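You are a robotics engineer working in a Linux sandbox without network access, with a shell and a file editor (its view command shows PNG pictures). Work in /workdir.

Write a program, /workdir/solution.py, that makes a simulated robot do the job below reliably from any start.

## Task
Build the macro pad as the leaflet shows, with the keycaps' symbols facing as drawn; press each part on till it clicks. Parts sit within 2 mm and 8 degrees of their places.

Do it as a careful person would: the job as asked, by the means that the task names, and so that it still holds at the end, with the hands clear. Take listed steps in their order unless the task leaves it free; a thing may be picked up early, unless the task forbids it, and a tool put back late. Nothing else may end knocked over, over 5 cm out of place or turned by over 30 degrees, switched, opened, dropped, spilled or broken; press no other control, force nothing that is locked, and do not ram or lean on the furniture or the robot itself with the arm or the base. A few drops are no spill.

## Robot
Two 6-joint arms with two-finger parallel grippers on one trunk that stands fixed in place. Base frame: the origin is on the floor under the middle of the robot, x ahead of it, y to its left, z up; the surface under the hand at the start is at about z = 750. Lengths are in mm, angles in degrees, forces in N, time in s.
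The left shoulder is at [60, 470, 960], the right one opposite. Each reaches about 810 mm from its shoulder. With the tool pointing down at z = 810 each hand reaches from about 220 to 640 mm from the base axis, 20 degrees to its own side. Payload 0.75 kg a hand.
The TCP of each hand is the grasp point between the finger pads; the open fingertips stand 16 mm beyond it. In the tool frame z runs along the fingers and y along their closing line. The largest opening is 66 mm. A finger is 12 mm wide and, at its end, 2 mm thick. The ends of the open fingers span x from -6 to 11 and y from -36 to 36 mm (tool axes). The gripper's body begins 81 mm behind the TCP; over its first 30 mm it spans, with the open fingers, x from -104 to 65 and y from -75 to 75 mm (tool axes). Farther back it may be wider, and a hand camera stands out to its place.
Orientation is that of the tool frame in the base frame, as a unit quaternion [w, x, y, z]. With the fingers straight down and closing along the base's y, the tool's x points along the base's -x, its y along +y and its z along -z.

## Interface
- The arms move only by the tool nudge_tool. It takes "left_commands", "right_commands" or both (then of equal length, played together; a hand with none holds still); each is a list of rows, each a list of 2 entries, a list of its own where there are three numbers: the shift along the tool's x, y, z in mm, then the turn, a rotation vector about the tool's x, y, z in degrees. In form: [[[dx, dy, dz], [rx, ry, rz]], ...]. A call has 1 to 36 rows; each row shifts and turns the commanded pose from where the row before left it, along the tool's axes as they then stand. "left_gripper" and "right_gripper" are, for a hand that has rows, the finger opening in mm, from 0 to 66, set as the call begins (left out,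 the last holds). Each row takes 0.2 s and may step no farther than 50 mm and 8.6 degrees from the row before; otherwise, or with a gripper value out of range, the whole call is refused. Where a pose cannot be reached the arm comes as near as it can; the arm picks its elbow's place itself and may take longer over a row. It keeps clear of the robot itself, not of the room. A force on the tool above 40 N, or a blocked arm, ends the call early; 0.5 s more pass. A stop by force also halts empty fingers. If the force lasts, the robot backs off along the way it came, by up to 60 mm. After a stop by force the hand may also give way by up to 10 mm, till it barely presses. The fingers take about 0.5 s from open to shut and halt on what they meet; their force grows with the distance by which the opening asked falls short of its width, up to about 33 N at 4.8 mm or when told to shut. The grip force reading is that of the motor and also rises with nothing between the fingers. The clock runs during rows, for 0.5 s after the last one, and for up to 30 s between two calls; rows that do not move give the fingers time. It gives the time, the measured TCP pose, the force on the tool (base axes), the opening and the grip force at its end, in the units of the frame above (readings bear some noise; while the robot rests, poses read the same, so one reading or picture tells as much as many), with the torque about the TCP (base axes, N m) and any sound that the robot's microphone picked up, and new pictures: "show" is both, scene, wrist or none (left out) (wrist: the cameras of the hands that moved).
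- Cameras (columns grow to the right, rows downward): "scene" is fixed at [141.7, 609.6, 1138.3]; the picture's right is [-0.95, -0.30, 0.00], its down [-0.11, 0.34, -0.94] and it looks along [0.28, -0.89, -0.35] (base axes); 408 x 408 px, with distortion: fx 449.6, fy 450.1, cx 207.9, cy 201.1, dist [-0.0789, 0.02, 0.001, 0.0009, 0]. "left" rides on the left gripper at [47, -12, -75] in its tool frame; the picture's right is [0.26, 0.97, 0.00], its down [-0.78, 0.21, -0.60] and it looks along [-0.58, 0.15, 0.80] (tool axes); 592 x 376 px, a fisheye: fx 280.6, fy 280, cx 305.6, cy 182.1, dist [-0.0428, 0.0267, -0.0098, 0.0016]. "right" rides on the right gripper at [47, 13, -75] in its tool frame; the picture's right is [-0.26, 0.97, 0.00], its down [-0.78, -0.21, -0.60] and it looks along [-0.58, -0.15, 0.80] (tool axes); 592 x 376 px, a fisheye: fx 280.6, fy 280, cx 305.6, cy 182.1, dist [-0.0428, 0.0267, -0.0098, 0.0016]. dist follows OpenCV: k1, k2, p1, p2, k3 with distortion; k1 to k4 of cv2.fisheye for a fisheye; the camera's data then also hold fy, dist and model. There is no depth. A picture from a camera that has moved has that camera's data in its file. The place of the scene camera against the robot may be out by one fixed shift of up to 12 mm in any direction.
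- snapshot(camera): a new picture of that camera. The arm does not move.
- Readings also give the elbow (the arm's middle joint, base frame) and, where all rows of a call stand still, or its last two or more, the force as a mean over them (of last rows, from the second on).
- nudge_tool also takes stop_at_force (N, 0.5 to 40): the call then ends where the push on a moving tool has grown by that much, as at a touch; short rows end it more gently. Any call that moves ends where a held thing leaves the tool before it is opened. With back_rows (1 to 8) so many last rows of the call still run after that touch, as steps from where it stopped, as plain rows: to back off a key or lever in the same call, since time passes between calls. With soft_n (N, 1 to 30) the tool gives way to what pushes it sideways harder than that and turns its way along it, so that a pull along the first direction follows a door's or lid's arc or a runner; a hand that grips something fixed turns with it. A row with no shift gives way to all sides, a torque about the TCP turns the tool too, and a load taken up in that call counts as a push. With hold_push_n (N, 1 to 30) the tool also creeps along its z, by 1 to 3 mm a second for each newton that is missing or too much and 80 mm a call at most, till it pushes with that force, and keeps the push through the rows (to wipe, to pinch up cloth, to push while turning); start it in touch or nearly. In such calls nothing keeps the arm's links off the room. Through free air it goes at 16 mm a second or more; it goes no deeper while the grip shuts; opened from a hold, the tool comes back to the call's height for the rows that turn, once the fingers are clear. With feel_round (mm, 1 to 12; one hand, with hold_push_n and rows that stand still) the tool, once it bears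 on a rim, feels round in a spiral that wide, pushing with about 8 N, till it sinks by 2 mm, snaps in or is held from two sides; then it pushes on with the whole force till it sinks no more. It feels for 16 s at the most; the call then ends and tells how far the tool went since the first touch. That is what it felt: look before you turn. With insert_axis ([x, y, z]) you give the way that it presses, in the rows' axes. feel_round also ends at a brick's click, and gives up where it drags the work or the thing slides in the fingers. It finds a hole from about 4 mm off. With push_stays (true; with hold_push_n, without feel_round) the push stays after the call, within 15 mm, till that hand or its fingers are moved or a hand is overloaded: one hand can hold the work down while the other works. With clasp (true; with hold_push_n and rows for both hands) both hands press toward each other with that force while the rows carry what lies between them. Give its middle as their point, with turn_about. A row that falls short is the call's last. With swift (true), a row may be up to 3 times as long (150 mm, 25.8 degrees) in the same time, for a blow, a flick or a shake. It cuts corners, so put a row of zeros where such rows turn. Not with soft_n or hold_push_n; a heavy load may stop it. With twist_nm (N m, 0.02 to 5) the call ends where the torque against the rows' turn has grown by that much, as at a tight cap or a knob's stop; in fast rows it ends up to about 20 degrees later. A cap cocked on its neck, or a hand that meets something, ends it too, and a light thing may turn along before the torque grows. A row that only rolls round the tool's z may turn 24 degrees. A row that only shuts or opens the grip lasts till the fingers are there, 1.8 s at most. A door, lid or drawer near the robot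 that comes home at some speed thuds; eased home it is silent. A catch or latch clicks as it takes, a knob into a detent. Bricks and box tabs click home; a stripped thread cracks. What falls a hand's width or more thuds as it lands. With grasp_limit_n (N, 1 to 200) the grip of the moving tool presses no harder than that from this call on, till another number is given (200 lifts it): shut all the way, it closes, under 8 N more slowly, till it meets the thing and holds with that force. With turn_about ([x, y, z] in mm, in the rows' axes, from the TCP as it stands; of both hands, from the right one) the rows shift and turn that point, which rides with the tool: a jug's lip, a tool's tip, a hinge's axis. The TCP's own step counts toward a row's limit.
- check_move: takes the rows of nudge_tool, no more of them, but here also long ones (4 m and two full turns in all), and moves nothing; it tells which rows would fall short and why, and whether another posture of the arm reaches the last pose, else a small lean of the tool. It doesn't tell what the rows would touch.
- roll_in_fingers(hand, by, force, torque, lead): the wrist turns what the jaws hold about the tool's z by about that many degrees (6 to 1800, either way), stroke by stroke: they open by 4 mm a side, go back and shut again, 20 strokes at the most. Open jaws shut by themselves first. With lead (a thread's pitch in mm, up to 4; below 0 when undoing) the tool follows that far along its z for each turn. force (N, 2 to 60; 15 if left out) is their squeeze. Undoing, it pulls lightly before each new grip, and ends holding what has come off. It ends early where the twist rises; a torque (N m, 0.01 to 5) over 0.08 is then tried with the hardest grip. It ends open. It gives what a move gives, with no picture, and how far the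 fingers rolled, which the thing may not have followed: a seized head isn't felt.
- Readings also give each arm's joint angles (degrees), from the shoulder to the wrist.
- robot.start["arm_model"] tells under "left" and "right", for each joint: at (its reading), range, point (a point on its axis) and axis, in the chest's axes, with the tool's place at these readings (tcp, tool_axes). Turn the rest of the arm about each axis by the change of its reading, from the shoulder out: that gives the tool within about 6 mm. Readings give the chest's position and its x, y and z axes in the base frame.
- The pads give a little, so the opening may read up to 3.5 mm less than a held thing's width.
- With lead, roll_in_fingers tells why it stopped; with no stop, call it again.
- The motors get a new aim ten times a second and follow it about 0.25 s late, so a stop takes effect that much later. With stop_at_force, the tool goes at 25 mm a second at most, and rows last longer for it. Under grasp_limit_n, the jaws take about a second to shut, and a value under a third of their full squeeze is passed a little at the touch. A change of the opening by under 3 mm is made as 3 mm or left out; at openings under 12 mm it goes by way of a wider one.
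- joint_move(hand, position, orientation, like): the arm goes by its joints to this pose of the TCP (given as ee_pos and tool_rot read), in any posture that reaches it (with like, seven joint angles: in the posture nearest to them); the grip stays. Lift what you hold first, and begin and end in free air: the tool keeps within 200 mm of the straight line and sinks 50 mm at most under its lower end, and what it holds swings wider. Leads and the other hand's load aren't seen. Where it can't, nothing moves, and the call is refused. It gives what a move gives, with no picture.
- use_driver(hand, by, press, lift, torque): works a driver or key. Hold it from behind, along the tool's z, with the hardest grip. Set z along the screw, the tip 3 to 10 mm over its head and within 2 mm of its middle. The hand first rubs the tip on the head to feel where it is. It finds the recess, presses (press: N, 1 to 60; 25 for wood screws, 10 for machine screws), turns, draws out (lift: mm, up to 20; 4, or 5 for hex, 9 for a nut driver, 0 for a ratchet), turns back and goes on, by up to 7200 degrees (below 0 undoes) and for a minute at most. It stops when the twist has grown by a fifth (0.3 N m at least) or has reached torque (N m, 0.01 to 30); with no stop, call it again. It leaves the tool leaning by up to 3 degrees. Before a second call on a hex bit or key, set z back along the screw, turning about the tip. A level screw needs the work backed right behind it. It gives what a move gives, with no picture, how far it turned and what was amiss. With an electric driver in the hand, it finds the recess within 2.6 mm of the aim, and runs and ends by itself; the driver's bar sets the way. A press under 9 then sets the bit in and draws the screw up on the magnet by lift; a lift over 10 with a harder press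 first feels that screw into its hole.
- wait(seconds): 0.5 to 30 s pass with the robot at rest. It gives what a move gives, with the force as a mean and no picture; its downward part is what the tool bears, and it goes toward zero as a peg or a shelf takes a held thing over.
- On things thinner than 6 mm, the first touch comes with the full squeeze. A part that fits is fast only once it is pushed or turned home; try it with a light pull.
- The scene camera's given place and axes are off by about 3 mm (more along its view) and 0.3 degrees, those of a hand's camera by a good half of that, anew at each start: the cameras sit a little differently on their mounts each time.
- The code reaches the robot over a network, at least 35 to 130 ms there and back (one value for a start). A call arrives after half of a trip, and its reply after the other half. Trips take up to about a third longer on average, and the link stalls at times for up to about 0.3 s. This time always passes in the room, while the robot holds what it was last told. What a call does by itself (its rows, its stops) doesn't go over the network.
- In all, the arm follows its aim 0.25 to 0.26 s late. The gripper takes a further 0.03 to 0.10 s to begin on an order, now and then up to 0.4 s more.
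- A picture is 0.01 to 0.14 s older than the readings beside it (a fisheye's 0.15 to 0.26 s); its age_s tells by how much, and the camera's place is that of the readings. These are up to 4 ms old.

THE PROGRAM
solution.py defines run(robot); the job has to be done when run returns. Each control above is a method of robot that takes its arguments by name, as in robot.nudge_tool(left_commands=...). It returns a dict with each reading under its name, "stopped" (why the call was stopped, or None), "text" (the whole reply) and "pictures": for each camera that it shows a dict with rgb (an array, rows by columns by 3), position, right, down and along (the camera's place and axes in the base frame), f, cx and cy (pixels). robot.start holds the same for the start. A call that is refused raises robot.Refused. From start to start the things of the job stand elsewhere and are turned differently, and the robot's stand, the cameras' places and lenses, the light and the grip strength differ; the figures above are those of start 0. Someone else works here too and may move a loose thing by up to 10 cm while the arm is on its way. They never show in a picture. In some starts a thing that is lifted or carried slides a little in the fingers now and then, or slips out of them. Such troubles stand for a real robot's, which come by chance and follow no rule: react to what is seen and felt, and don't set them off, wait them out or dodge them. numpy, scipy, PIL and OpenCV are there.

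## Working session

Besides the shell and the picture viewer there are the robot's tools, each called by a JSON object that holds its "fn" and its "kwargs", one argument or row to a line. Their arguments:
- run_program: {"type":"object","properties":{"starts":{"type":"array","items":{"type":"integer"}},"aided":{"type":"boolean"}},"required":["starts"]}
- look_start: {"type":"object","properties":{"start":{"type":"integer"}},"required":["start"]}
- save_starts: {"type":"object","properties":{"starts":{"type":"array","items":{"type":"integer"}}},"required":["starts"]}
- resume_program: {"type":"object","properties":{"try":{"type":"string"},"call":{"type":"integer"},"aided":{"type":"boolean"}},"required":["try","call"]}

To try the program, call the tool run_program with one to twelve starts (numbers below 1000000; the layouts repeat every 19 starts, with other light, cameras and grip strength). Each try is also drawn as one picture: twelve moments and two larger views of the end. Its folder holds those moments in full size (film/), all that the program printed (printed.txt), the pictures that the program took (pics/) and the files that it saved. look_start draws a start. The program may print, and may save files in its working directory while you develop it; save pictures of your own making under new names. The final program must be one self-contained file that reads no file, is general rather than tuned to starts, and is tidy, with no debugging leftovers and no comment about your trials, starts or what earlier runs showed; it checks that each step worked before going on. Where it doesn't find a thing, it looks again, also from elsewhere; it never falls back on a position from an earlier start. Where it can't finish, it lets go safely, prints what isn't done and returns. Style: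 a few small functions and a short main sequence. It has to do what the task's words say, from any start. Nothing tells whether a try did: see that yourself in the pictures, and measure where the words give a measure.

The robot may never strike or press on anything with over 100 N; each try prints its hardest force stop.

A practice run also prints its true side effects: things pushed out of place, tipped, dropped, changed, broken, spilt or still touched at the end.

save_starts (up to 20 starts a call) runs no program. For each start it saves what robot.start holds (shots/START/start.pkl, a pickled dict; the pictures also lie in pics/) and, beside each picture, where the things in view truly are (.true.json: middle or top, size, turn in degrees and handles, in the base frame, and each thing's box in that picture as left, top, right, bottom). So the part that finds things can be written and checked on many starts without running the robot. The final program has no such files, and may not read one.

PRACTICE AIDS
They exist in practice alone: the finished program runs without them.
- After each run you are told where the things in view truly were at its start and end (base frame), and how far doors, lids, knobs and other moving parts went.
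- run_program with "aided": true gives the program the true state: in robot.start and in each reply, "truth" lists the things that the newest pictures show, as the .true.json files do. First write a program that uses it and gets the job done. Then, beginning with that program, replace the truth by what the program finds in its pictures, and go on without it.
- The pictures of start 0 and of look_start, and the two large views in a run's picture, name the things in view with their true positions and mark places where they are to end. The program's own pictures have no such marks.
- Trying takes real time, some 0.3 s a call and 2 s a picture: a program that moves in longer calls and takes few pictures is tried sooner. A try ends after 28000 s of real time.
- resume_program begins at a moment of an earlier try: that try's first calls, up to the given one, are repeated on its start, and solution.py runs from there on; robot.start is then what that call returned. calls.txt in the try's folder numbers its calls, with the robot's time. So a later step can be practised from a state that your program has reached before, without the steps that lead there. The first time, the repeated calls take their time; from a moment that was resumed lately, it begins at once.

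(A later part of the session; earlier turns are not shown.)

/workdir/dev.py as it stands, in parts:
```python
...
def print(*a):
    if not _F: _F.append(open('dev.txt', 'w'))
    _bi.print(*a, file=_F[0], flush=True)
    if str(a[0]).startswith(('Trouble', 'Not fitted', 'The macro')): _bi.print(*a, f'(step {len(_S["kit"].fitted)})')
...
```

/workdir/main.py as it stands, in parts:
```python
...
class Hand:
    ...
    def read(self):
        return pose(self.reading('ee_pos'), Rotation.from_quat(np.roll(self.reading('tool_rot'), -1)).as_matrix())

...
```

{"fn": "run_program", "kwargs": {
  "starts": [38,39,40,41,43,44,45,46,50,53,54,56],
  "aided": true
}}

```text
start 38: the program ran to its end; ended at 937 s after 524 calls; force stops 0; side effects: none; picture: runs/028_start38/film.png
truly, at the start (base frame, mm): key switch middle [435.0, 125.0, 768.0], turned -90.0 degrees; key switch middle [435.0, 90.0, 768.0], turned -90.0 degrees; key switch middle [435.0, 55.0, 768.0], turned -90.0 degrees; key switch middle [435.0, 20.0, 768.0], turned -90.0 degrees; key switch middle [375.0, 125.0, 768.0], turned -90.0 degrees; key switch middle [375.0, 90.0, 768.0], turned -90.0 degrees; key switch middle [375.0, 55.0, 768.0], turned -90.0 degrees; key switch middle [375.0, 20.0, 768.0], turned -90.0 degrees; red keycap middle [387.0, -301.0, 764.0], turned -90.0 degrees; orange keycap middle [447.0, -203.0, 764.0], turned -90.0 degrees; yellow keycap middle [327.0, -252.0, 764.0], turned -90.0 degrees; green keycap middle [447.0, -301.0, 764.0], turned -90.0 degrees; teal keycap middle [447.0, -252.0, 764.0], turned -90.0 degrees; blue keycap middle [327.0, -203.0, 764.0], turned -90.0 degrees; purple keycap middle [387.0, -252.0, 764.0], turned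 -90.0 degrees; white keycap middle [387.0, -203.0, 764.0], turned -90.0 degrees
truly, at the end (base frame, mm): key switch middle [399.0, -36.0, 777.0], turned -89.0 degrees; key switch middle [436.0, 73.0, 770.0], turned 90.0 degrees; key switch middle [435.0, 55.0, 768.0], turned -90.0 degrees; key switch middle [435.0, 20.0, 768.0], turned -90.0 degrees; key switch middle [393.0, 125.0, 766.0], turned -90.0 degrees; key switch middle [377.0, 93.0, 771.0], turned -89.0 degrees; key switch middle [375.0, 55.0, 768.0], turned -90.0 degrees; key switch middle [375.0, 20.0, 768.0], turned -90.0 degrees; red keycap middle [387.0, -301.0, 764.0], turned -90.0 degrees; orange keycap middle [447.0, -204.0, 764.0], turned -90.0 degrees; yellow keycap middle [327.0, -252.0, 764.0], turned -90.0 degrees; green keycap middle [447.0, -302.0, 764.0], turned -90.0 degrees; teal keycap middle [447.0, -253.0, 764.0], turned -90.0 degrees; blue keycap middle [327.0, -203.0, 764.0], turned -90.0 degrees; purple keycap middle [387.0, -252.0, 764.0], turned -90.0 degrees; white keycap middle [387.0, -203.0, 764.0], turned -90.0 degrees
Trouble: the switch did not click (step 1)
Trouble: the switch did not click (step 1)
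Trouble: the switch did not click (step 1)
Trouble: the switch did not click (step 1)
Trouble: the switch did not click (step 1)
Trouble: the switch did not click (step 1)
Not fitted: switch, switch, switch, switch, switch, green keycap, red keycap, white keycap, purple keycap, blue keycap, teal keycap, display, small knob, large knob. (step 1)

start 39: the program ran to its end; ended at 1233 s after 861 calls; force stops 3, the hardest at 40 N; side effects: none; picture: runs/028_start39/film.png
truly, at the start (base frame, mm): key switch middle [585.0, 175.0, 768.0], turned -90.0 degrees; key switch middle [585.0, 140.0, 768.0], turned -90.0 degrees; key switch middle [585.0, 105.0, 768.0], turned -90.0 degrees; key switch middle [585.0, 70.0, 768.0], turned -90.0 degrees; key switch middle [525.0, 175.0, 768.0], turned -90.0 degrees; key switch middle [525.0, 140.0, 768.0], turned -90.0 degrees; key switch middle [525.0, 105.0, 768.0], turned -90.0 degrees; key switch middle [525.0, 70.0, 768.0], turned -90.0 degrees; red keycap middle [537.0, -251.0, 764.0], turned -90.0 degrees; orange keycap middle [597.0, -153.0, 764.0], turned -90.0 degrees; yellow keycap middle [477.0, -202.0, 764.0], turned -90.0 degrees; green keycap middle [597.0, -251.0, 764.0], turned -90.0 degrees; teal keycap middle [597.0, -202.0, 764.0], turned -90.0 degrees; blue keycap middle [477.0, -153.0, 764.0], turned -90.0 degrees; purple keycap middle [537.0, -202.0, 764.0], turned -90.0 degrees; white keycap middle [537.0, -153.0, 764.0], turned -90.0 degrees
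truly, at the end (base frame, mm): key switch middle [475.0, 37.0, 777.0], turned -87.0 degrees; key switch middle [477.0, -1.0, 777.0], turned -86.0 degrees; key switch middle [433.0, 35.0, 778.0], turned -87.0 degrees; key switch middle [476.0, 18.0, 777.0], turned -87.0 degrees; key switch middle [349.0, 131.0, 765.0], turned -104.0 degrees; key switch middle [433.0, 16.0, 777.0], turned -87.0 degrees; key switch middle [435.0, -22.0, 777.0], turned -87.0 degrees; red keycap middle [468.0, -241.0, 764.0], turned -90.0 degrees; orange keycap middle [528.0, -143.0, 764.0], turned -90.0 degrees; yellow keycap middle [407.0, -192.0, 764.0], turned -90.0 degrees; green keycap middle [529.0, -241.0, 764.0], turned -90.0 degrees; teal keycap middle [528.0, -192.0, 764.0], turned -90.0 degrees; blue keycap middle [407.0, -143.0, 764.0], turned -90.0 degrees; purple keycap middle [467.0, -192.0, 764.0], turned -90.0 degrees; white keycap middle [467.0, -143.0, 764.0], turned -90.0 degrees; large knob middle [392.0, 175.0, 766.0], turned -90.0 degrees
Trouble: the pad is not where it was (step 3)
Trouble: a move was stopped (stopped in row 12 (left hand): the held thing left the tool; the commanded pose is now the measured one) (step 3)
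Trouble: the switch did not click (step 5)
Trouble: the switch did not click (step 5)
Trouble: out of time (step 6)
Trouble: a move was stopped (stopped in row 7 (left hand): the force on the tool passed its limit at 40 N (the readings are from after the stop); the commanded pose is now the measured one) (step 6)
Trouble: a move was stopped (stopped in row 7 (left hand): the force on the tool passed its limit at 40 N (the readings are from after the stop); the commanded pose is now the measured one) (step 6)
Not fitted: yellow keycap, orange keycap, red keycap, white keycap, blue keycap, teal keycap, display, small knob, large knob. (step 6)

start 40: the program ran to its end; ended at 1243 s after 752 calls; force stops 2, the hardest at 40 N; side effects: none; picture: runs/028_start40/film.png
truly, at the start (base frame, mm): key switch middle [535.0, 125.0, 768.0], turned -90.0 degrees; key switch middle [535.0, 90.0, 768.0], turned -90.0 degrees; key switch middle [535.0, 55.0, 768.0], turned -90.0 degrees; key switch middle [535.0, 20.0, 768.0], turned -90.0 degrees; key switch middle [475.0, 125.0, 768.0], turned -90.0 degrees; key switch middle [475.0, 90.0, 768.0], turned -90.0 degrees; key switch middle [475.0, 55.0, 768.0], turned -90.0 degrees; key switch middle [475.0, 20.0, 768.0], turned -90.0 degrees; red keycap middle [487.0, -301.0, 764.0], turned -90.0 degrees; orange keycap middle [547.0, -203.0, 764.0], turned -90.0 degrees; yellow keycap middle [427.0, -252.0, 764.0], turned -90.0 degrees; green keycap middle [547.0, -301.0, 764.0], turned -90.0 degrees; teal keycap middle [547.0, -252.0, 764.0], turned -90.0 degrees; blue keycap middle [427.0, -203.0, 764.0], turned -90.0 degrees; purple keycap middle [487.0, -252.0, 764.0], turned -90.0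 degrees; white keycap middle [487.0, -203.0, 764.0], turned -90.0 degrees
truly, at the end (base frame, mm): key switch middle [451.0, 19.0, 777.0], turned -91.0 degrees; key switch middle [450.0, -19.0, 777.0], turned -91.0 degrees; key switch middle [408.0, 20.0, 777.0], turned -91.0 degrees; key switch middle [407.0, -18.0, 777.0], turned -91.0 degrees; key switch middle [450.0, 0.0, 777.0], turned -91.0 degrees; key switch middle [450.0, -38.0, 777.0], turned -91.0 degrees; key switch middle [407.0, 1.0, 777.0], turned -91.0 degrees; key switch middle [407.0, -37.0, 777.0], turned -91.0 degrees; red keycap middle [450.0, -264.0, 764.0], turned -90.0 degrees; orange keycap middle [510.0, -167.0, 764.0], turned -90.0 degrees; yellow keycap middle [389.0, -215.0, 764.0], turned -90.0 degrees; green keycap middle [450.0, -38.0, 787.0], turned -91.0 degrees; teal keycap middle [511.0, -216.0, 764.0], turned -90.0 degrees; blue keycap middle [389.0, -165.0, 764.0], turned -90.0 degrees; purple keycap middle [450.0, -215.0, 764.0], turned -90.0 degrees; white keycap middle [450.0, -166.0, 764.0], turned -90.0 degrees
Trouble: the pad is not where it was (step 3)
Trouble: the switch did not click (step 5)
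Trouble: the green keycap is not where it was (step 8)
Trouble: out of time (step 9)
Trouble: a move was stopped (stopped in row 6 (left hand): the force on the tool passed its limit at 40 N (the readings are from after the stop); the commanded pose is now the measured one) (step 9)
Trouble: a move was stopped (stopped in row 7 (left hand): the force on the tool passed its limit at 40 N (the readings are from after the stop); the commanded pose is now the measured one) (step 9)
Not fitted: yellow keycap, orange keycap, red keycap, white keycap, purple keycap, blue keycap, teal keycap, display, small knob, large knob. (step 9)

start 41: the program ran to its end; ended at 1264 s after 1136 calls; force stops 0; side effects: none; picture: runs/028_start41/film.png
truly, at the start (base frame, mm): key switch middle [485.0, 75.0, 768.0], turned -90.0 degrees; key switch middle [485.0, 40.0, 768.0], turned -90.0 degrees; key switch middle [485.0, 5.0, 768.0], turned -90.0 degrees; key switch middle [485.0, -30.0, 768.0], turned -90.0 degrees; key switch middle [425.0, 75.0, 768.0], turned -90.0 degrees; key switch middle [425.0, 40.0, 768.0], turned -90.0 degrees; key switch middle [425.0, 5.0, 768.0], turned -90.0 degrees; key switch middle [425.0, -30.0, 768.0], turned -90.0 degrees; red keycap middle [437.0, -351.0, 764.0], turned -90.0 degrees; orange keycap middle [497.0, -253.0, 764.0], turned -90.0 degrees; yellow keycap middle [377.0, -302.0, 764.0], turned -90.0 degrees; green keycap middle [497.0, -351.0, 764.0], turned -90.0 degrees; teal keycap middle [497.0, -302.0, 764.0], turned -90.0 degrees; blue keycap middle [377.0, -253.0, 764.0], turned -90.0 degrees; purple keycap middle [437.0, -302.0, 764.0], turned -90.0 degrees; white keycap middle [437.0, -253.0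, 764.0], turned -90.0 degrees
truly, at the end (base frame, mm): key switch middle [447.0, -85.0, 777.0], turned -90.0 degrees; key switch middle [448.0, -142.0, 777.0], turned -90.0 degrees; key switch middle [404.0, -85.0, 777.0], turned -90.0 degrees; key switch middle [483.0, -29.0, 768.0], turned -91.0 degrees; key switch middle [448.0, -104.0, 777.0], turned -90.0 degrees; key switch middle [424.0, 41.0, 768.0], turned -90.0 degrees; key switch middle [424.0, 6.0, 768.0], turned -90.0 degrees; key switch middle [424.0, -29.0, 768.0], turned -90.0 degrees; red keycap middle [435.0, -351.0, 764.0], turned -90.0 degrees; orange keycap middle [496.0, -254.0, 764.0], turned -90.0 degrees; yellow keycap middle [374.0, -301.0, 764.0], turned -90.0 degrees; green keycap middle [495.0, -352.0, 764.0], turned -90.0 degrees; teal keycap middle [495.0, -303.0, 764.0], turned -90.0 degrees; blue keycap middle [374.0, -252.0, 764.0], turned -90.0 degrees; purple keycap middle [435.0, -302.0, 764.0], turned -90.0 degrees; white keycap middle [435.0, -253.0, 764.0], turned -90.0 degrees
Trouble: the switch was not gripped (step 0)
Trouble: the switch is not where it was (step 2)
Trouble: the switch was not gripped (step 2)
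Trouble: the switch was not gripped (step 2)
Trouble: the switch is not where it was (step 3)
Trouble: out of time (step 4)
Not fitted: switch, switch, switch, green keycap, orange keycap, red keycap, white keycap, purple keycap, blue keycap, teal keycap, display, small knob, large knob. (step 4)

start 43: the program ran to its end; ended at 1177 s after 781 calls; force stops 0; side effects: none; picture: runs/028_start43/film.png
truly, at the start (base frame, mm): key switch middle [485.0, 126.0, 768.0], turned -90.0 degrees; key switch middle [485.0, 91.0, 768.0], turned -90.0 degrees; key switch middle [485.0, 56.0, 768.0], turned -90.0 degrees; key switch middle [485.0, 21.0, 768.0], turned -90.0 degrees; key switch middle [425.0, 126.0, 768.0], turned -90.0 degrees; key switch middle [425.0, 91.0, 768.0], turned -90.0 degrees; key switch middle [425.0, 56.0, 768.0], turned -90.0 degrees; key switch middle [425.0, 21.0, 768.0], turned -90.0 degrees; red keycap middle [437.0, -301.0, 764.0], turned -90.0 degrees; orange keycap middle [497.0, -203.0, 764.0], turned -90.0 degrees; yellow keycap middle [377.0, -252.0, 764.0], turned -90.0 degrees; green keycap middle [497.0, -301.0, 764.0], turned -90.0 degrees; teal keycap middle [497.0, -252.0, 764.0], turned -90.0 degrees; blue keycap middle [377.0, -203.0, 764.0], turned -90.0 degrees; purple keycap middle [437.0, -252.0, 764.0], turned -90.0 degrees; white keycap middle [437.0, -203.0, 764.0], turned -90.0 degrees
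truly, at the end (base frame, mm): key switch middle [440.0, -32.0, 777.0], turned -88.0 degrees; key switch middle [442.0, -70.0, 777.0], turned -88.0 degrees; key switch middle [450.0, 9.0, 765.0], turned 115.0 degrees; key switch middle [398.0, -53.0, 777.0], turned -88.0 degrees; key switch middle [441.0, -51.0, 777.0], turned -88.0 degrees; key switch middle [442.0, -89.0, 777.0], turned -88.0 degrees; key switch middle [397.0, -34.0, 777.0], turned -88.0 degrees; key switch middle [399.0, -72.0, 777.0], turned -88.0 degrees; red keycap middle [437.0, -306.0, 764.0], turned -89.0 degrees; orange keycap middle [441.0, -51.0, 787.0], turned -87.0 degrees; yellow keycap middle [442.0, -70.0, 787.0], turned -88.0 degrees; green keycap middle [442.0, -89.0, 787.0], turned -89.0 degrees; teal keycap middle [497.0, -257.0, 764.0], turned -89.0 degrees; blue keycap middle [376.0, -209.0, 764.0], turned -89.0 degrees; purple keycap middle [436.0, -257.0, 764.0], turned -89.0 degrees; white keycap middle [436.0, -208.0, 764.0], turned -89.0 degrees
Trouble: a move was stopped (stopped in row 6 (left hand): the held thing left the tool; the commanded pose is now the measured one) (step 4)
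Trouble: the switch was not found (step 7)
Trouble: the switch was not found (step 7)
Trouble: the orange keycap is not where it was (step 9)
Trouble: out of time (step 10)
Not fitted: red keycap, purple keycap, blue keycap, teal keycap, display, small knob, large knob. (step 10)

start 44: the program ran to its end; ended at 1170 s after 799 calls; force stops 2, the hardest at 41 N; side effects: none; picture: runs/028_start44/film.png
truly, at the start (base frame, mm): key switch middle [435.0, 76.0, 768.0], turned -90.0 degrees; key switch middle [435.0, 41.0, 768.0], turned -90.0 degrees; key switch middle [435.0, 6.0, 768.0], turned -90.0 degrees; key switch middle [435.0, -29.0, 768.0], turned -90.0 degrees; key switch middle [375.0, 76.0, 768.0], turned -90.0 degrees; key switch middle [375.0, 41.0, 768.0], turned -90.0 degrees; key switch middle [375.0, 6.0, 768.0], turned -90.0 degrees; key switch middle [375.0, -29.0, 768.0], turned -90.0 degrees; red keycap middle [387.0, -351.0, 764.0], turned -90.0 degrees; orange keycap middle [447.0, -253.0, 764.0], turned -90.0 degrees; yellow keycap middle [327.0, -302.0, 764.0], turned -90.0 degrees; green keycap middle [447.0, -351.0, 764.0], turned -90.0 degrees; teal keycap middle [447.0, -302.0, 764.0], turned -90.0 degrees; blue keycap middle [327.0, -253.0, 764.0], turned -90.0 degrees; purple keycap middle [387.0, -302.0, 764.0], turned -90.0 degrees; white keycap middle [387.0, -253.0, 764.0], turned -90.0 degrees
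truly, at the end (base frame, mm): key switch middle [422.0, 89.0, 768.0], turned -91.0 degrees; key switch middle [414.0, 63.0, 770.0], turned -90.0 degrees; key switch middle [340.0, -58.0, 777.0], turned -92.0 degrees; key switch middle [338.0, -96.0, 777.0], turned -93.0 degrees; key switch middle [382.0, -79.0, 777.0], turned -92.0 degrees; key switch middle [380.0, -117.0, 777.0], turned -93.0 degrees; key switch middle [339.0, -77.0, 777.0], turned -93.0 degrees; key switch middle [337.0, -115.0, 777.0], turned -93.0 degrees; red keycap middle [377.0, -339.0, 764.0], turned -90.0 degrees; orange keycap middle [437.0, -241.0, 764.0], turned -90.0 degrees; yellow keycap middle [316.0, -290.0, 764.0], turned -90.0 degrees; green keycap middle [437.0, -339.0, 764.0], turned -90.0 degrees; teal keycap middle [437.0, -290.0, 764.0], turned -90.0 degrees; blue keycap middle [316.0, -241.0, 764.0], turned -90.0 degrees; purple keycap middle [377.0, -290.0, 764.0], turned -90.0 degrees; white keycap middle [376.0, -241.0, 764.0], turned -90.0 degrees
Trouble: the switch did not click (step 0)
Trouble: the switch did not click (step 0)
Trouble: the switch does not lie right in the fingers (step 1)
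Trouble: the switch did not click (step 1)
Trouble: out of time (step 6)
Trouble: a move was stopped (stopped in row 7 (left hand): the force on the tool passed its limit at 41 N (the readings are from after the stop); the commanded pose is now the measured one) (step 6)
Trouble: a move was stopped (stopped in row 9 (left hand): the force on the tool passed its limit at 40 N (the readings are from after the stop); the commanded pose is now the measured one) (step 6)
Not fitted: green keycap, orange keycap, white keycap, purple keycap, blue keycap, teal keycap, display, small knob, large knob. (step 6)

start 45: the program ran to its end; ended at 1063 s after 693 calls; force stops 0; side effects: none; picture: runs/028_start45/film.png
truly, at the start (base frame, mm): key switch middle [435.0, 226.0, 768.0], turned -90.0 degrees; key switch middle [435.0, 191.0, 768.0], turned -90.0 degrees; key switch middle [435.0, 156.0, 768.0], turned -90.0 degrees; key switch middle [435.0, 121.0, 768.0], turned -90.0 degrees; key switch middle [375.0, 226.0, 768.0], turned -90.0 degrees; key switch middle [375.0, 191.0, 768.0], turned -90.0 degrees; key switch middle [375.0, 156.0, 768.0], turned -90.0 degrees; key switch middle [375.0, 121.0, 768.0], turned -90.0 degrees; red keycap middle [387.0, -201.0, 764.0], turned -90.0 degrees; orange keycap middle [447.0, -103.0, 764.0], turned -90.0 degrees; yellow keycap middle [327.0, -152.0, 764.0], turned -90.0 degrees; green keycap middle [447.0, -201.0, 764.0], turned -90.0 degrees; teal keycap middle [447.0, -152.0, 764.0], turned -90.0 degrees; blue keycap middle [327.0, -103.0, 764.0], turned -90.0 degrees; purple keycap middle [387.0, -152.0, 764.0], turned -90.0 degrees; white keycap middle [387.0, -103.0, 764.0], turned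 -90.0 degrees
truly, at the end (base frame, mm): key switch middle [402.0, 63.0, 777.0], turned -91.0 degrees; key switch middle [359.0, 63.0, 777.0], turned -90.0 degrees; key switch middle [359.0, 25.0, 777.0], turned -90.0 degrees; key switch middle [402.0, 44.0, 777.0], turned -90.0 degrees; key switch middle [377.0, 192.0, 769.0], turned 89.0 degrees; key switch middle [359.0, 44.0, 777.0], turned -90.0 degrees; key switch middle [359.0, 6.0, 777.0], turned -90.0 degrees; red keycap middle [388.0, -202.0, 764.0], turned -90.0 degrees; orange keycap middle [448.0, -104.0, 764.0], turned -90.0 degrees; yellow keycap middle [328.0, -153.0, 764.0], turned -90.0 degrees; green keycap middle [448.0, -202.0, 764.0], turned -90.0 degrees; teal keycap middle [448.0, -153.0, 764.0], turned -90.0 degrees; blue keycap middle [328.0, -104.0, 764.0], turned -90.0 degrees; purple keycap middle [388.0, -153.0, 764.0], turned -90.0 degrees; white keycap middle [388.0, -104.0, 764.0], turned -90.0 degrees; large knob middle [311.0, 214.0, 766.0], turned -90.0 degrees
Trouble: the switch did not click (step 1)
Trouble: the switch did not click (step 2)
Trouble: the switch did not click (step 2)
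Trouble: a move was stopped (stopped in row 3 (left hand): the held thing left the tool; the commanded pose is now the measured one) (step 2)
Trouble: the switch is not where it was (step 2)
Trouble: out of time (step 6)
Not fitted: orange keycap, red keycap, white keycap, purple keycap, blue keycap, teal keycap, display, small knob, large knob. (step 6)

start 46: the program ran to its end; ended at 1087 s after 758 calls; force stops 0; side effects: none; picture: runs/028_start46/film.png
truly, at the start (base frame, mm): key switch middle [435.0, 176.0, 768.0], turned -90.0 degrees; key switch middle [435.0, 141.0, 768.0], turned -90.0 degrees; key switch middle [435.0, 106.0, 768.0], turned -90.0 degrees; key switch middle [435.0, 71.0, 768.0], turned -90.0 degrees; key switch middle [375.0, 176.0, 768.0], turned -90.0 degrees; key switch middle [375.0, 141.0, 768.0], turned -90.0 degrees; key switch middle [375.0, 106.0, 768.0], turned -90.0 degrees; key switch middle [375.0, 71.0, 768.0], turned -90.0 degrees; red keycap middle [387.0, -251.0, 764.0], turned -90.0 degrees; orange keycap middle [447.0, -153.0, 764.0], turned -90.0 degrees; yellow keycap middle [327.0, -202.0, 764.0], turned -90.0 degrees; green keycap middle [447.0, -251.0, 764.0], turned -90.0 degrees; teal keycap middle [447.0, -202.0, 764.0], turned -90.0 degrees; blue keycap middle [327.0, -153.0, 764.0], turned -90.0 degrees; purple keycap middle [387.0, -202.0, 764.0], turned -90.0 degrees; white keycap middle [387.0, -153.0, 764.0], turned -90.0 degrees
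truly, at the end (base frame, mm): key switch middle [392.0, 24.0, 777.0], turned -89.0 degrees; key switch middle [393.0, -14.0, 777.0], turned -89.0 degrees; key switch middle [349.0, 24.0, 777.0], turned -90.0 degrees; key switch middle [350.0, -14.0, 777.0], turned -89.0 degrees; key switch middle [377.0, 175.0, 768.0], turned -96.0 degrees; key switch middle [393.0, -33.0, 777.0], turned -89.0 degrees; key switch middle [349.0, 5.0, 777.0], turned -89.0 degrees; key switch middle [350.0, -34.0, 777.0], turned -89.0 degrees; red keycap middle [389.0, -252.0, 764.0], turned -90.0 degrees; orange keycap middle [449.0, -154.0, 764.0], turned -90.0 degrees; yellow keycap middle [393.0, -14.0, 787.0], turned -90.0 degrees; green keycap middle [393.0, -33.0, 787.0], turned -91.0 degrees; teal keycap middle [449.0, -203.0, 764.0], turned -90.0 degrees; blue keycap middle [329.0, -154.0, 764.0], turned -90.0 degrees; purple keycap middle [389.0, -203.0, 764.0], turned -90.0 degrees; white keycap middle [389.0, -154.0, 764.0], turned -90.0 degrees
Trouble: the switch does not lie right in the fingers (step 1)
Trouble: the switch does not lie right in the fingers (step 1)
Trouble: the switch is not where it was (step 6)
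Trouble: out of time (step 9)
Not fitted: red keycap, white keycap, purple keycap, blue keycap, teal keycap, display, small knob, large knob. (step 9)

start 50: the program ran to its end; ended at 1097 s after 673 calls; force stops 0; side effects: none; picture: runs/028_start50/film.png
truly, at the start (base frame, mm): key switch middle [485.0, 226.0, 768.0], turned -90.0 degrees; key switch middle [485.0, 191.0, 768.0], turned -90.0 degrees; key switch middle [485.0, 156.0, 768.0], turned -90.0 degrees; key switch middle [485.0, 121.0, 768.0], turned -90.0 degrees; key switch middle [425.0, 226.0, 768.0], turned -90.0 degrees; key switch middle [425.0, 191.0, 768.0], turned -90.0 degrees; key switch middle [425.0, 156.0, 768.0], turned -90.0 degrees; key switch middle [425.0, 121.0, 768.0], turned -90.0 degrees; red keycap middle [437.0, -201.0, 764.0], turned -90.0 degrees; orange keycap middle [497.0, -103.0, 764.0], turned -90.0 degrees; yellow keycap middle [377.0, -152.0, 764.0], turned -90.0 degrees; green keycap middle [497.0, -201.0, 764.0], turned -90.0 degrees; teal keycap middle [497.0, -152.0, 764.0], turned -90.0 degrees; blue keycap middle [377.0, -103.0, 764.0], turned -90.0 degrees; purple keycap middle [437.0, -152.0, 764.0], turned -90.0 degrees; white keycap middle [437.0, -103.0, 764.0], turned -90.0 degrees
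truly, at the end (base frame, mm): key switch middle [453.0, 65.0, 777.0], turned -92.0 degrees; key switch middle [452.0, 27.0, 777.0], turned -92.0 degrees; key switch middle [410.0, 67.0, 777.0], turned -93.0 degrees; key switch middle [409.0, 29.0, 777.0], turned -91.0 degrees; key switch middle [453.0, 46.0, 777.0], turned -91.0 degrees; key switch middle [451.0, 8.0, 777.0], turned -92.0 degrees; key switch middle [410.0, 48.0, 777.0], turned -92.0 degrees; key switch middle [408.0, 10.0, 777.0], turned -92.0 degrees; red keycap middle [439.0, -202.0, 764.0], turned -90.0 degrees; orange keycap middle [499.0, -104.0, 764.0], turned -90.0 degrees; yellow keycap middle [452.0, 27.0, 787.0], turned -93.0 degrees; green keycap middle [451.0, 8.0, 787.0], turned -93.0 degrees; teal keycap middle [499.0, -153.0, 764.0], turned -90.0 degrees; blue keycap middle [379.0, -104.0, 764.0], turned -90.0 degrees; purple keycap middle [439.0, -153.0, 764.0], turned -90.0 degrees; white keycap middle [439.0, -104.0, 764.0], turned -90.0 degrees
Trouble: the green keycap is not where it was (step 8)
Trouble: the orange keycap is not where it was (step 10)
Trouble: the orange keycap is not where it was (step 10)
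Trouble: out of time (step 10)
Not fitted: red keycap, white keycap, purple keycap, blue keycap, teal keycap, display, small knob, large knob. (step 10)

start 53: the program ran to its end; ended at 1306 s after 770 calls; force stops 2, the hardest at 40 N; side effects: none; picture: runs/028_start53/film.png
truly, at the start (base frame, mm): key switch middle [535.0, 225.0, 768.0], turned -90.0 degrees; key switch middle [535.0, 190.0, 768.0], turned -90.0 degrees; key switch middle [535.0, 155.0, 768.0], turned -90.0 degrees; key switch middle [535.0, 120.0, 768.0], turned -90.0 degrees; key switch middle [475.0, 225.0, 768.0], turned -90.0 degrees; key switch middle [475.0, 190.0, 768.0], turned -90.0 degrees; key switch middle [475.0, 155.0, 768.0], turned -90.0 degrees; key switch middle [475.0, 120.0, 768.0], turned -90.0 degrees; red keycap middle [487.0, -201.0, 764.0], turned -90.0 degrees; orange keycap middle [547.0, -103.0, 764.0], turned -90.0 degrees; yellow keycap middle [427.0, -152.0, 764.0], turned -90.0 degrees; green keycap middle [547.0, -201.0, 764.0], turned -90.0 degrees; teal keycap middle [547.0, -152.0, 764.0], turned -90.0 degrees; blue keycap middle [427.0, -103.0, 764.0], turned -90.0 degrees; purple keycap middle [487.0, -152.0, 764.0], turned -90.0 degrees; white keycap middle [487.0, -103.0, 764.0], turned -90.0 degrees
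truly, at the end (base frame, mm): key switch middle [468.0, 36.0, 777.0], turned -90.0 degrees; key switch middle [501.0, 170.0, 771.0], turned -88.0 degrees; key switch middle [502.0, 133.0, 771.0], turned -87.0 degrees; key switch middle [504.0, 94.0, 768.0], turned -90.0 degrees; key switch middle [442.0, 199.0, 768.0], turned -90.0 degrees; key switch middle [469.0, -21.0, 777.0], turned -89.0 degrees; key switch middle [443.0, 129.0, 768.0], turned -90.0 degrees; key switch middle [443.0, 93.0, 768.0], turned -90.0 degrees; red keycap middle [456.0, -228.0, 764.0], turned -90.0 degrees; orange keycap middle [516.0, -130.0, 764.0], turned -90.0 degrees; yellow keycap middle [396.0, -179.0, 764.0], turned -90.0 degrees; green keycap middle [517.0, -228.0, 764.0], turned -90.0 degrees; teal keycap middle [517.0, -179.0, 764.0], turned -90.0 degrees; blue keycap middle [396.0, -130.0, 764.0], turned -90.0 degrees; purple keycap middle [456.0, -179.0, 764.0], turned -90.0 degrees; white keycap middle [456.0, -130.0, 764.0], turned -90.0 degrees
Trouble: the switch did not click (step 1)
Trouble: the switch did not click (step 1)
Trouble: the switch did not click (step 1)
Trouble: the switch did not click (step 1)
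Trouble: the switch is not where it was (step 1)
Trouble: the switch did not click (step 2)
Trouble: the switch did not click (step 2)
Trouble: a move was stopped (stopped in row 7 (right hand): the force on the tool passed its limit at 40 N (the readings are from after the stop); the commanded pose is now the measured one) (step 2)
Trouble: a move was stopped (stopped in row 8 (right hand): the force on the tool passed its limit at 40 N (the readings are from after the stop); the commanded pose is now the measured one) (step 2)
Not fitted: switch, switch, switch, switch, green keycap, red keycap, white keycap, purple keycap, blue keycap, teal keycap, display, small knob, large knob. (step 2)

start 54: the program ran to its end; ended at 1107 s after 714 calls; force stops 0; side effects: none; picture: runs/028_start54/film.png
truly, at the start (base frame, mm): key switch middle [435.0, 276.0, 768.0], turned -90.0 degrees; key switch middle [435.0, 241.0, 768.0], turned -90.0 degrees; key switch middle [435.0, 206.0, 768.0], turned -90.0 degrees; key switch middle [435.0, 171.0, 768.0], turned -90.0 degrees; key switch middle [375.0, 276.0, 768.0], turned -90.0 degrees; key switch middle [375.0, 241.0, 768.0], turned -90.0 degrees; key switch middle [375.0, 206.0, 768.0], turned -90.0 degrees; key switch middle [375.0, 171.0, 768.0], turned -90.0 degrees; red keycap middle [387.0, -151.0, 764.0], turned -90.0 degrees; orange keycap middle [447.0, -53.0, 764.0], turned -90.0 degrees; yellow keycap middle [327.0, -102.0, 764.0], turned -90.0 degrees; green keycap middle [447.0, -151.0, 764.0], turned -90.0 degrees; teal keycap middle [447.0, -102.0, 764.0], turned -90.0 degrees; blue keycap middle [327.0, -53.0, 764.0], turned -90.0 degrees; purple keycap middle [387.0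, -102.0, 764.0], turned -90.0 degrees; white keycap middle [387.0, -53.0, 764.0], turned -90.0 degrees
truly, at the end (base frame, mm): key switch middle [384.0, 107.0, 777.0], turned -89.0 degrees; key switch middle [385.0, 69.0, 777.0], turned -89.0 degrees; key switch middle [341.0, 106.0, 777.0], turned -88.0 degrees; key switch middle [342.0, 68.0, 777.0], turned -87.0 degrees; key switch middle [359.0, 265.0, 770.0], turned -89.0 degrees; key switch middle [386.0, 50.0, 777.0], turned -89.0 degrees; key switch middle [359.0, 199.0, 770.0], turned -90.0 degrees; key switch middle [364.0, 159.0, 768.0], turned -90.0 degrees; red keycap middle [376.0, -162.0, 764.0], turned -90.0 degrees; orange keycap middle [436.0, -64.0, 764.0], turned -90.0 degrees; yellow keycap middle [316.0, -114.0, 764.0], turned -90.0 degrees; green keycap middle [437.0, -162.0, 764.0], turned -90.0 degrees; teal keycap middle [436.0, -113.0, 764.0], turned -90.0 degrees; blue keycap middle [316.0, -65.0, 764.0], turned -90.0 degrees; purple keycap middle [376.0, -113.0, 764.0], turned -90.0 degrees; white keycap middle [376.0, -64.0, 764.0], turned -90.0 degrees
Trouble: the switch did not click (step 1)
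Trouble: the switch did not click (step 1)
Trouble: the switch did not click (step 3)
Trouble: the switch did not click (step 4)
Trouble: the switch did not click (step 4)
Trouble: out of time (step 5)
Not fitted: switch, green keycap, yellow keycap, red keycap, white keycap, purple keycap, teal keycap, display, small knob, large knob. (step 5)

start 56: the program ran to its end; ended at 891 s after 518 calls; force stops 0; side effects: none; picture: runs/028_start56/film.png
truly, at the start (base frame, mm): key switch middle [385.0, 175.0, 768.0], turned -90.0 degrees; key switch middle [385.0, 140.0, 768.0], turned -90.0 degrees; key switch middle [385.0, 105.0, 768.0], turned -90.0 degrees; key switch middle [385.0, 70.0, 768.0], turned -90.0 degrees; key switch middle [325.0, 175.0, 768.0], turned -90.0 degrees; key switch middle [325.0, 140.0, 768.0], turned -90.0 degrees; key switch middle [325.0, 105.0, 768.0], turned -90.0 degrees; key switch middle [325.0, 70.0, 768.0], turned -90.0 degrees; red keycap middle [337.0, -251.0, 764.0], turned -90.0 degrees; orange keycap middle [397.0, -153.0, 764.0], turned -90.0 degrees; yellow keycap middle [277.0, -202.0, 764.0], turned -90.0 degrees; green keycap middle [397.0, -251.0, 764.0], turned -90.0 degrees; teal keycap middle [397.0, -202.0, 764.0], turned -90.0 degrees; blue keycap middle [277.0, -153.0, 764.0], turned -90.0 degrees; purple keycap middle [337.0, -202.0, 764.0], turned -90.0 degrees; white keycap middle [337.0, -153.0, 764.0], turned -90.0 degrees
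truly, at the end (base frame, mm): key switch middle [348.0, -19.0, 777.0], turned -89.0 degrees; key switch middle [385.0, 140.0, 768.0], turned -90.0 degrees; key switch middle [385.0, 105.0, 768.0], turned -90.0 degrees; key switch middle [385.0, 70.0, 768.0], turned -90.0 degrees; key switch middle [325.0, 175.0, 768.0], turned -90.0 degrees; key switch middle [321.0, 145.0, 771.0], turned -89.0 degrees; key switch middle [325.0, 105.0, 768.0], turned -90.0 degrees; key switch middle [325.0, 70.0, 768.0], turned -90.0 degrees; red keycap middle [338.0, -252.0, 764.0], turned -90.0 degrees; orange keycap middle [398.0, -154.0, 764.0], turned -90.0 degrees; yellow keycap middle [278.0, -203.0, 764.0], turned -90.0 degrees; green keycap middle [398.0, -252.0, 764.0], turned -90.0 degrees; teal keycap middle [398.0, -203.0, 764.0], turned -90.0 degrees; blue keycap middle [278.0, -154.0, 764.0], turned -90.0 degrees; purple keycap middle [338.0, -203.0, 764.0], turned -90.0 degrees; white keycap middle [338.0, -154.0, 764.0], turned -90.0 degrees
Trouble: the switch did not click (step 0)
Trouble: the switch did not click (step 0)
Trouble: the switch did not click (step 0)
Trouble: the switch did not click (step 0)
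Trouble: the switch did not click (step 1)
Trouble: the switch did not click (step 1)
Not fitted: switch, switch, switch, switch, switch, green keycap, yellow keycap, white keycap, purple keycap, blue keycap, teal keycap, display, small knob, large knob. (step 1)
```

```bash
cd /workdir && cat > t23.py <<'E'
import glob,re,sys
pat,kind=sys.argv[1],sys.argv[2]
for f in sorted(glob.glob(f'runs/{pat}/dev.txt')):
    T=open(f).read().split('=====')[1:]
    for b in T:
        L=b.split('\n')
        if kind not in L[0]: continue
        out=[f.split('start')[1][:-8],L[0].split()[0],L[0].split()[1][:3]];last=None
        for l in L:
            if l.startswith('  GRIP'):
                m=re.search(r'GRIP (\w)\w+ ([\d.]+) [\d.]+ moved \[(.*?)\] (\(.*?\)|None) tip \[(.*?)\]',l);t=m[5].split()
                if last: out.append(last);last=None
                out.append(f"G{m[1]}{m[2]}{m[4].replace(' ','')}z{float(t[2]):.1f}")
            elif l.startswith('     hold'):
                m=re.search(r'hold ([\d.]+) \[(.*?)\] tip \[(.*?)\] open ([\d.]+)',l);r=[float(x) for x in m[2].split()];t=[float(x) for x in m[3].split()]
                last=f"[{r[0]:.1f},{r[1]:.1f},{r[2]:.1f} p{r[3]:.0f} r{r[4]:.0f} y{t[1]:.0f} z{t[2]:.0f}]"
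            elif l.startswith('  PUSH'):
                m=re.search(r'(feel|\d+) \[(.*?)\] .* dt ([\d.]+) clicked (\w)',l);r=m[2].split()
                if last: out.append(last);last=None
                out.append(f"P{m[1][:2]}:{r[2]},{float(m[3]):.0f}s{m[4]}")
            elif l.startswith('  TOP'):
                m=re.search(r'\[(.*?)\] .* clicked (\w)',l)
                if last: out.append(last);last=None
                out.append('T'+','.join(m[1].split())+m[2])
            elif l.startswith('Trouble'):
                if last: out.append(last);last=None
                out.append('!'+('LEFT' if 'left the tool' in l else 'FORCE' if 'limit' in l else l[-5:]))
        print(' '.join(out)[:int(sys.argv[3]) if len(sys.argv)>3 else 170])
E
python t23.py '028_start[34]*' switch 150
```

```text
38 0 swi Gl14.4(9,0,20)z9.3 [-0.2,0.3,8.0 p-1 r-2 y0 z8] Pfe:1.2,18sF P23:1.4,4sF [0.4,-1.3,1.9 p-7 r-4 y0 z8] T-2.1,2.8,-1.2T T-3.6,1.6,-1.8T
38 1 swi Gl14.1(7,1.5,12)z6.3 [-0.0,-0.4,7.6 p0 r4 y-0 z5] Pfe:4.2,18sF P1:4.4,1sF [3.2,-4.2,4.8 p-1 r3 y-0 z4] !click Gl14.1(7,1.5,12)z4.5 [0.3,-0.2,
38 1 swi Gl14.1(8,1.5,20)z7.7 [0.3,0.3,7.3 p-3 r1 y-0 z7] Pfe:2.8,18sF P18:2.6,3sF [2.4,-4.3,2.6 p-5 r-2 y-0 z6] !click Gl14.4(8,1.5,20)z6.5 [-0.0,-0.
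38 1 swi Gl14.4(8,1.5,20)z7.6 [0.1,0.2,6.7 p2 r-4 y-1 z6] Pfe:3.2,18sF P27:3.1,4sF P11:3.5,3sF [-0.1,-1.8,4.1 p-6 r-6 y-1 z6] !click Gl14.4(8,1.5,20)z
39 0 swi Gl14.5(8,1.5,12)z7.8 [0.3,0.3,7.0 p-1 r-1 y-0 z7] Pfe:1.7,18sF P19:1.9,3sF [0.6,-0.9,2.5 p-3 r-2 y-1 z7] T-3.6,3.8,-2.9T T-3.6,4.8,-3.6T T-3.
39 1 swi Gl14.5(8,0,12)z7.8 [-0.1,-0.2,8.8 p-1 r-3 y0 z7] Pfe:2.5,18sF P25:2.8,4sF P9:3.3,2sF [0.5,-1.0,3.5 p-6 r-5 y0 z7] T-3.,4.3,-2.6T T-2.6,5.1,-3
39 2 swi Gl14.5(9,1.5,12)z9.0 [0.1,-0.0,9.0 p-0 r2 y-3 z8] Pfe:0.6,18sF P18:0.8,4sF [-0.3,-0.5,1.4 p-3 r2 y-4 z8] Gl2.3(9,1.5,12)z8.0 T-1.1,1.6,3.7F T
39 3 swi Gl14.5(9,1.5,20)z8.7 !t was Gl14.5(9,1.5,20)z8.7 !LEFT
39 3 swi Gl14.5(7,1.5,12)z6.6 [0.2,-0.5,8.2 p-1 r-0 y-2 z7] Pfe:2.2,8sF P29:1.8,4sT P11:2.3,2sT
39 4 swi Gl14.5(7,1.5,20)z7.1 [0.3,-0.4,8.7 p-1 r-4 y-1 z6] Pfe:2.7,18sF P22:2.6,3sF [0.8,-0.8,2.7 p-3 r-5 y-1 z6] T-2.9,4.9,-3.1T T-2.4,6.2,-4.5T T-2
39 5 swi Gl13.1(7,0,20)z7.3 Gl14.5(7,0,20)z6.7 [-0.5,-0.3,6.8 p1 r-1 y0 z7] Pfe:3.1,18sF P19:1.8,4sF P2:2.3,1sF [0.8,-3.6,2.8 p-19 r-3 y0 z7] !click G
39 5 swi Gl14.0(7,0,20)z7.5 [0.2,-0.3,7.6 p-0 r3 y-0 z7] Pfe:2.5,18sF P24:2.3,4sF [0.4,-0.5,3.0 p-4 r2 y-0 z7] T-3.,3.5,-2.3T T-2.7,4.4,-2.8T T-2.8,4.
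40 0 swi Gl14.5(8,1.5,12)z7.4 [0.0,0.4,7.2 p1 r1 y-2 z7] Pfe:2.3,18sF P21:2.8,4sF [0.1,-0.4,3.1 p-4 r1 y-2 z6] T-2.5,6.9,-4.3T T-2.4,8.6,-6.1T T-2.5,9
40 1 swi Gl13.0(9,0,20)z9.5 Gl14.5(9,0,20)z8.4 [-0.1,0.2,6.8 p-1 r-4 y1 z8] Pfe:1.,18sF P22:1.4,4sF [0.5,-0.8,2.1 p-5 r-5 y1 z8] T-3.2,3.4,-2.9T T-3.,
40 2 swi Gl14.5(9,0,12)z8.7 [-0.0,0.1,7.3 p-1 r2 y-0 z8] Pfe:0.8,8sF P30:1.2,4sF P18:1.5,4sF [0.3,-0.3,2.1 p-6 r-1 y-1 z8] T-2.4,7.,-4.2T T-2.4,8.2,-5
40 3 swi Gl14.5(7,0,20)z7.3 [0.3,-0.0,6.7 p-0 r-3 y1 z7] Pfe:2.9,18sF P23:2.8,4sF P8:3.4,2sF !t was Gl14.5(7,0,20)z6.7 [0.5,0.1,7.7 p2 r-1 y0 z7] Pfe:
40 4 swi Gl14.5(7,0,12)z7.8 [-0.0,0.3,8.0 p-1 r-0 y-0 z8] Pfe:1.6,4sT
40 5 swi Gl14.5(9,1.5,20)z9.3 [-0.4,0.2,7.2 p-1 r-4 y-1 z8] Pfe:0.6,18sF P20:1.,3sF [0.5,2.5,1.6 p-5 r-6 y-1 z8] !click Gl14.5(9,1.5,20)z7.7 [0.0,0.5,
40 6 swi Gl12.8(8,0,12)z8.2 Gl14.5(8,0,12)z6.5 [-0.6,-0.1,7.7 p0 r4 y-1 z6] Pfe:3.,18sF P19:3.2,3sF [0.0,-0.1,3.3 p-5 r2 y-1 z6] T-3.2,4.,-1.9T T-2.8,
40 7 swi Gl14.2(7,0,20)z7.0 [-0.6,-0.2,6.9 p-0 r-0 y-1 z6] Pfe:3.,18sF P21:3.3,4sF [0.5,-0.3,3.7 p-6 r-4 y-1 z6] T-1.9,4.6,-2.7T T-1.5,7.8,-5.4T T-1.6
41 0 swi Gl12.0(9,0,20)z9.1 Gl12.8(9,0,20)z8.3 Gl12.8(9,0,20)z7.3 !ipped
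41 0 swi Gl12.8(7,0,12)z7.5 Gl14.0(7,0,12)z5.9 [-0.4,-0.2,7.8 p-1 r2 y0 z6] Pfe:2.1,18sF P27:1.6,4sF P4:2.5,2sF [0.8,-0.2,2.7 p-3 r-1 y-0 z6] T0.,2.4,
41 1 swi Gl12.8(7,1.5,20)z6.5 Gl12.8(7,1.5,20)z6.2 Gl14.4(7,1.5,20)z5.0 [0.9,-0.0,6.6 p-4 r-0 y-2 z6] Pfe:2.7,18sF P18:2.6,3sF [0.5,-0.4,3.0 p-2 r-1 y
41 2 swi Gl12.8(9,1.5,20)z8.6 Gl12.8(9,1.5,20)z8.6 !t was
41 2 swi Gl2.4(9,0,20)z10.2 Gl12.8(9,0,20)z8.8 Gl12.8(9,0,20)z7.8 !ipped
41 2 swi Gl12.8(9,0,12)z9.0 Gl12.8(9,0,12)z8.2 Gl13.6(9,0,12)z6.8 !ipped
41 2 swi Gl11.6(9,1.5,20)z9.5 Gl13.2(9,1.5,20)z7.4 Gl14.4(9,1.5,20)z6.3 [-0.5,-0.0,7.9 p-5 r-4 y-1 z7] Pfe:2.3,4sT
41 3 swi Gl12.8(9,0,20)z8.5 Gl12.8(9,0,20)z8.5 !t was
41 3 swi Gl14.4(7,0,20)z6.9 [-0.1,-0.3,7.3 p-2 r1 y1 z7] Pfe:0.9,18sF P20:0.9,3sF [0.4,-0.6,2.3 p-6 r1 y1 z7] T0.7,4.,-2.T T1.2,6.5,-3.3T ! time
43 0 swi Gl14.3(7,0,12)z6.4 [0.0,0.1,7.7 p-0 r-2 y0 z6] Pfe:1.8,18sF P24:1.6,4sF P4:2.5,1sF [0.8,-0.2,3.4 p-5 r-2 y0 z6] T-4.,3.7,-3.1F T-4.5,5.,-5.T 
43 1 swi Gl14.3(8,0,20)z8.3 [0.1,0.3,7.1 p-0 r-5 y-1 z8] Pfe:0.1,18sF P26:-0.1,4sF P5:0.5,2sF [0.6,-0.9,1.3 p-5 r-6 y-1 z8] Gl2.4(8,0,20)z7.9 T-0.2,2.
43 2 swi Gl14.3(8,0,20)z7.9 [-0.2,-0.2,8.6 p-1 r-0 y0 z7] Pfe:1.1,18sF P19:1.4,3sF [1.0,-0.7,1.8 p-2 r-2 y1 z7] T-2.5,4.4,-3.5T T-2.5,5.5,-4.2T T-2.3,
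43 3 swi Gl13.9(9,1.5,20)z8.3 [-0.4,0.4,7.3 p-0 r2 y-1 z8] Pfe:0.7,5sT
43 4 swi Gl14.3(8,0,12)z8.6 !LEFT
43 4 swi Gl14.3(7,1.5,12)z7.1 [0.3,0.2,8.4 p1 r-4 y-2 z7] Pfe:1.6,18sF P21:1.9,3sF [0.5,-0.3,2.2 p-1 r-5 y-2 z7] T-2.7,6.1,-4.3T T-2.4,7.3,-5.8T T-2.3
43 5 swi Gl12.6(9,1.5,20)z8.8 Gl12.6(9,1.5,20)z8.1 Gl13.9(9,1.5,20)z6.5 [-0.7,0.1,8.1 p-2 r1 y-1 z7] Pfe:1.6,3sT
43 6 swi Gl14.3(8,1.5,20)z7.2 [-0.6,-0.0,6.6 p0 r-5 y-2 z7] Pfe:1.2,18sF P19:1.4,4sF [0.6,-0.6,1.8 p-4 r-5 y-2 z7] T-1.7,4.6,-3.2T T-2.,6.4,-5.1T T-2.
44 0 swi Gl14.3(8,0,20)z7.6 [0.3,0.5,7.7 p-2 r5 y0 z7] Pfe:1.6,18sF P16:2.1,4sF [1.2,-1.0,1.7 p-2 r5 y0 z7] !click Gl14.3(8,0,20)z7.0 [-0.1,0.5,6.1 p3
44 0 swi Gl14.6(8,0,12)z8.6 [0.0,0.5,8.5 p-1 r1 y0 z8] Pfe:0.6,6sT
44 1 swi Gl14.3(7,0,12)z7.1 [-0.0,-0.5,6.5 p-2 r1 y-1 z7] !ngers Gl14.3(7,0,12)z6.8 [0.0,0.7,6.8 p-2 r4 y-1 z6] Pfe:2.1,18sF P27:1.5,4sF P14:1.4,3sF [
44 1 swi Gl14.3(7,0,12)z7.0 [-0.1,0.1,7.2 p-1 r-1 y1 z6] Pfe:3.2,18sF P25:3.2,4sF P12:3.7,3sF [0.6,-0.6,3.8 p-6 r-2 y0 z5] T-3.5,3.8,-2.6F T-4.9,11.3,
44 2 swi Gl14.6(9,0,20)z9.6 [0.7,0.7,7.8 p-2 r1 y1 z9] Pfe:0.1,4sF P30:-0.4,4sT P16:0.2,3sT
44 3 swi Gl14.3(7,0,20)z7.2 [0.6,0.1,8.8 p-2 r-2 y1 z6] Pfe:1.9,18sF P19:2.4,4sF [0.5,-1.3,2.8 p-5 r-3 y1 z6] T-0.4,1.1,-0.5T T-0.4,0.3,-0.6T
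44 4 swi Gl14.6(7,1.5,12)z6.3 [0.5,-0.0,6.8 p-1 r-1 y-1 z6] Pfe:3.4,18sF P24:3.4,4sF P4:3.8,1sF [0.2,-0.6,3.1 p-5 r-2 y-1 z6] T-2.,5.7,-3.4F T-3.,6.3,
44 5 swi Gl13.0(9,1.5,12)z8.8 Gl14.3(9,1.5,12)z7.7 [0.0,0.5,6.8 p-1 r-3 y-1 z7] Pfe:2.1,18sF P24:2.1,4sF P12:2.5,2sF [0.3,-0.8,2.2 p-7 r-5 y-1 z7] T-1
45 0 swi Gl14.6(8,1.5,12)z7.7 [-0.4,-0.2,8.2 p-0 r-3 y-2 z8] Pfe:1.2,18sF P19:1.4,2sF [0.7,-0.4,1.7 p-3 r-2 y-2 z8] T-1.7,4.2,-3.2T T-1.3,4.2,-3.1T
45 1 swi Gl14.4(7,1.5,12)z6.9 [-0.2,0.3,7.7 p-0 r-7 y-3 z6] Pfe:2.7,18sF P25:2.7,4sF [1.6,-0.5,3.0 p-4 r-9 y-3 z6] !click Gl14.4(7,1.5,12)z6.4 [-0.7,0
45 2 swi Gl14.2(7,1.5,12)z6.8 [-0.4,-0.2,8.5 p-1 r2 y-2 z6] Pfe:2.8,18sF P27:2.7,4sF P1:3.1,1sF [0.5,-1.6,3.6 p-5 r-0 y-2 z6] !click Gl14.2(7,1.5,12)z
45 2 swi Gl14.6(8,0,20)z7.9 !LEFT
45 2 swi !t was
45 2 swi Gl14.4(9,1.5,12)z8.6 [-0.4,-0.6,7.5 p0 r4 y-1 z8] Pfe:1.3,18sF P30:1.3,3sF [0.3,-0.3,1.3 p-2 r-1 y-2 z8] T0.4,1.1,-0.T
45 3 swi Gl14.2(8,0,12)z7.6 [-0.4,-0.2,6.9 p-0 r-3 y-1 z7] Pfe:1.9,18sF P17:2.1,2sF [0.8,-0.3,2.5 p-4 r-4 y-1 z7] T0.1,1.5,-0.8T T-0.2,1.6,-0.5T
45 4 swi Gl12.8(9,1.5,12)z9.7 Gl13.8(9,1.5,12)z8.6 [-0.3,-0.2,6.8 p-4 r1 y-2 z8] Pfe:1.8,4sT
45 5 swi Gl13.8(9,0,12)z9.0 [-0.1,-0.2,7.4 p-4 r-1 y0 z9] Pfe:1.1,2sT ! time
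46 0 swi Gl14.3(8,0,20)z7.8 [0.0,0.5,6.7 p-2 r-1 y0 z7] Pfe:2.6,17sF P21:2.9,3sF [0.9,-0.6,3.0 p-4 r-4 y0 z7] T-3.1,1.6,-1.8T T-3.1,1.,-1.4T
46 1 swi Gl14.3(8,0,20)z7.2 [5.3,-2.6,60.7 p-2 r0 y0 z7] !ngers Gl14.3(8,0,20)z7.2 [1.2,-1.0,22.8 p0 r-2 y-1 z7] !ngers
46 1 swi Gl14.3(9,1.5,20)z8.8 [-0.2,-0.2,7.7 p-1 r-4 y-1 z8] Pfe:2.1,18sF P23:2.6,4sF P1:2.2,1sF [0.4,-0.7,2.0 p-4 r-6 y-1 z8] T0.1,-0.1,1.4T T-0.,-0.
46 2 swi Gl14.3(9,1.5,12)z9.1 [0.1,0.7,8.0 p0 r-4 y1 z8] Pfe:1.2,18sF P30:1.6,4sF P11:1.5,2sF [0.5,-0.5,2.0 p-4 r-5 y0 z8] T-0.4,2.5,-0.2T T-0.8,1.,-0
46 3 swi Gl14.3(7,1.5,20)z6.9 [-0.5,-0.1,7.1 p-0 r2 y-0 z6] Pfe:4.1,18sF P1:4.,1sF [-0.1,-0.9,4.0 p-1 r3 y-0 z6] T-0.1,1.2,0.3T T-0.5,0.8,0.4T
46 4 swi Gl14.3(9,1.5,20)z9.2 [-0.3,0.0,7.4 p-0 r-5 y-1 z8] Pfe:1.7,18sF P22:1.9,3sF [0.7,-0.6,1.9 p-1 r-5 y-1 z8] T0.6,-0.2,1.8T T0.3,-0.9,1.9T
46 5 swi Gl14.3(8,1.5,20)z8.0 [-0.2,0.0,6.6 p1 r-3 y-2 z8] Pfe:1.6,18sF P24:2.,4sF [0.5,-0.6,2.2 p-4 r-5 y-2 z8] T0.7,0.2,1.6T T0.2,-0.8,1.9T
46 6 swi !t was
46 6 swi Gl14.3(9,1.5,20)z9.5 [0.4,0.3,7.6 p-1 r-4 y-1 z9] Pfe:0.5,18sF P19:0.5,3sF [0.4,-0.6,0.8 p-5 r-5 y-1 z9] T0.1,-0.4,2.1T T-0.2,-1.1,2.2T
```

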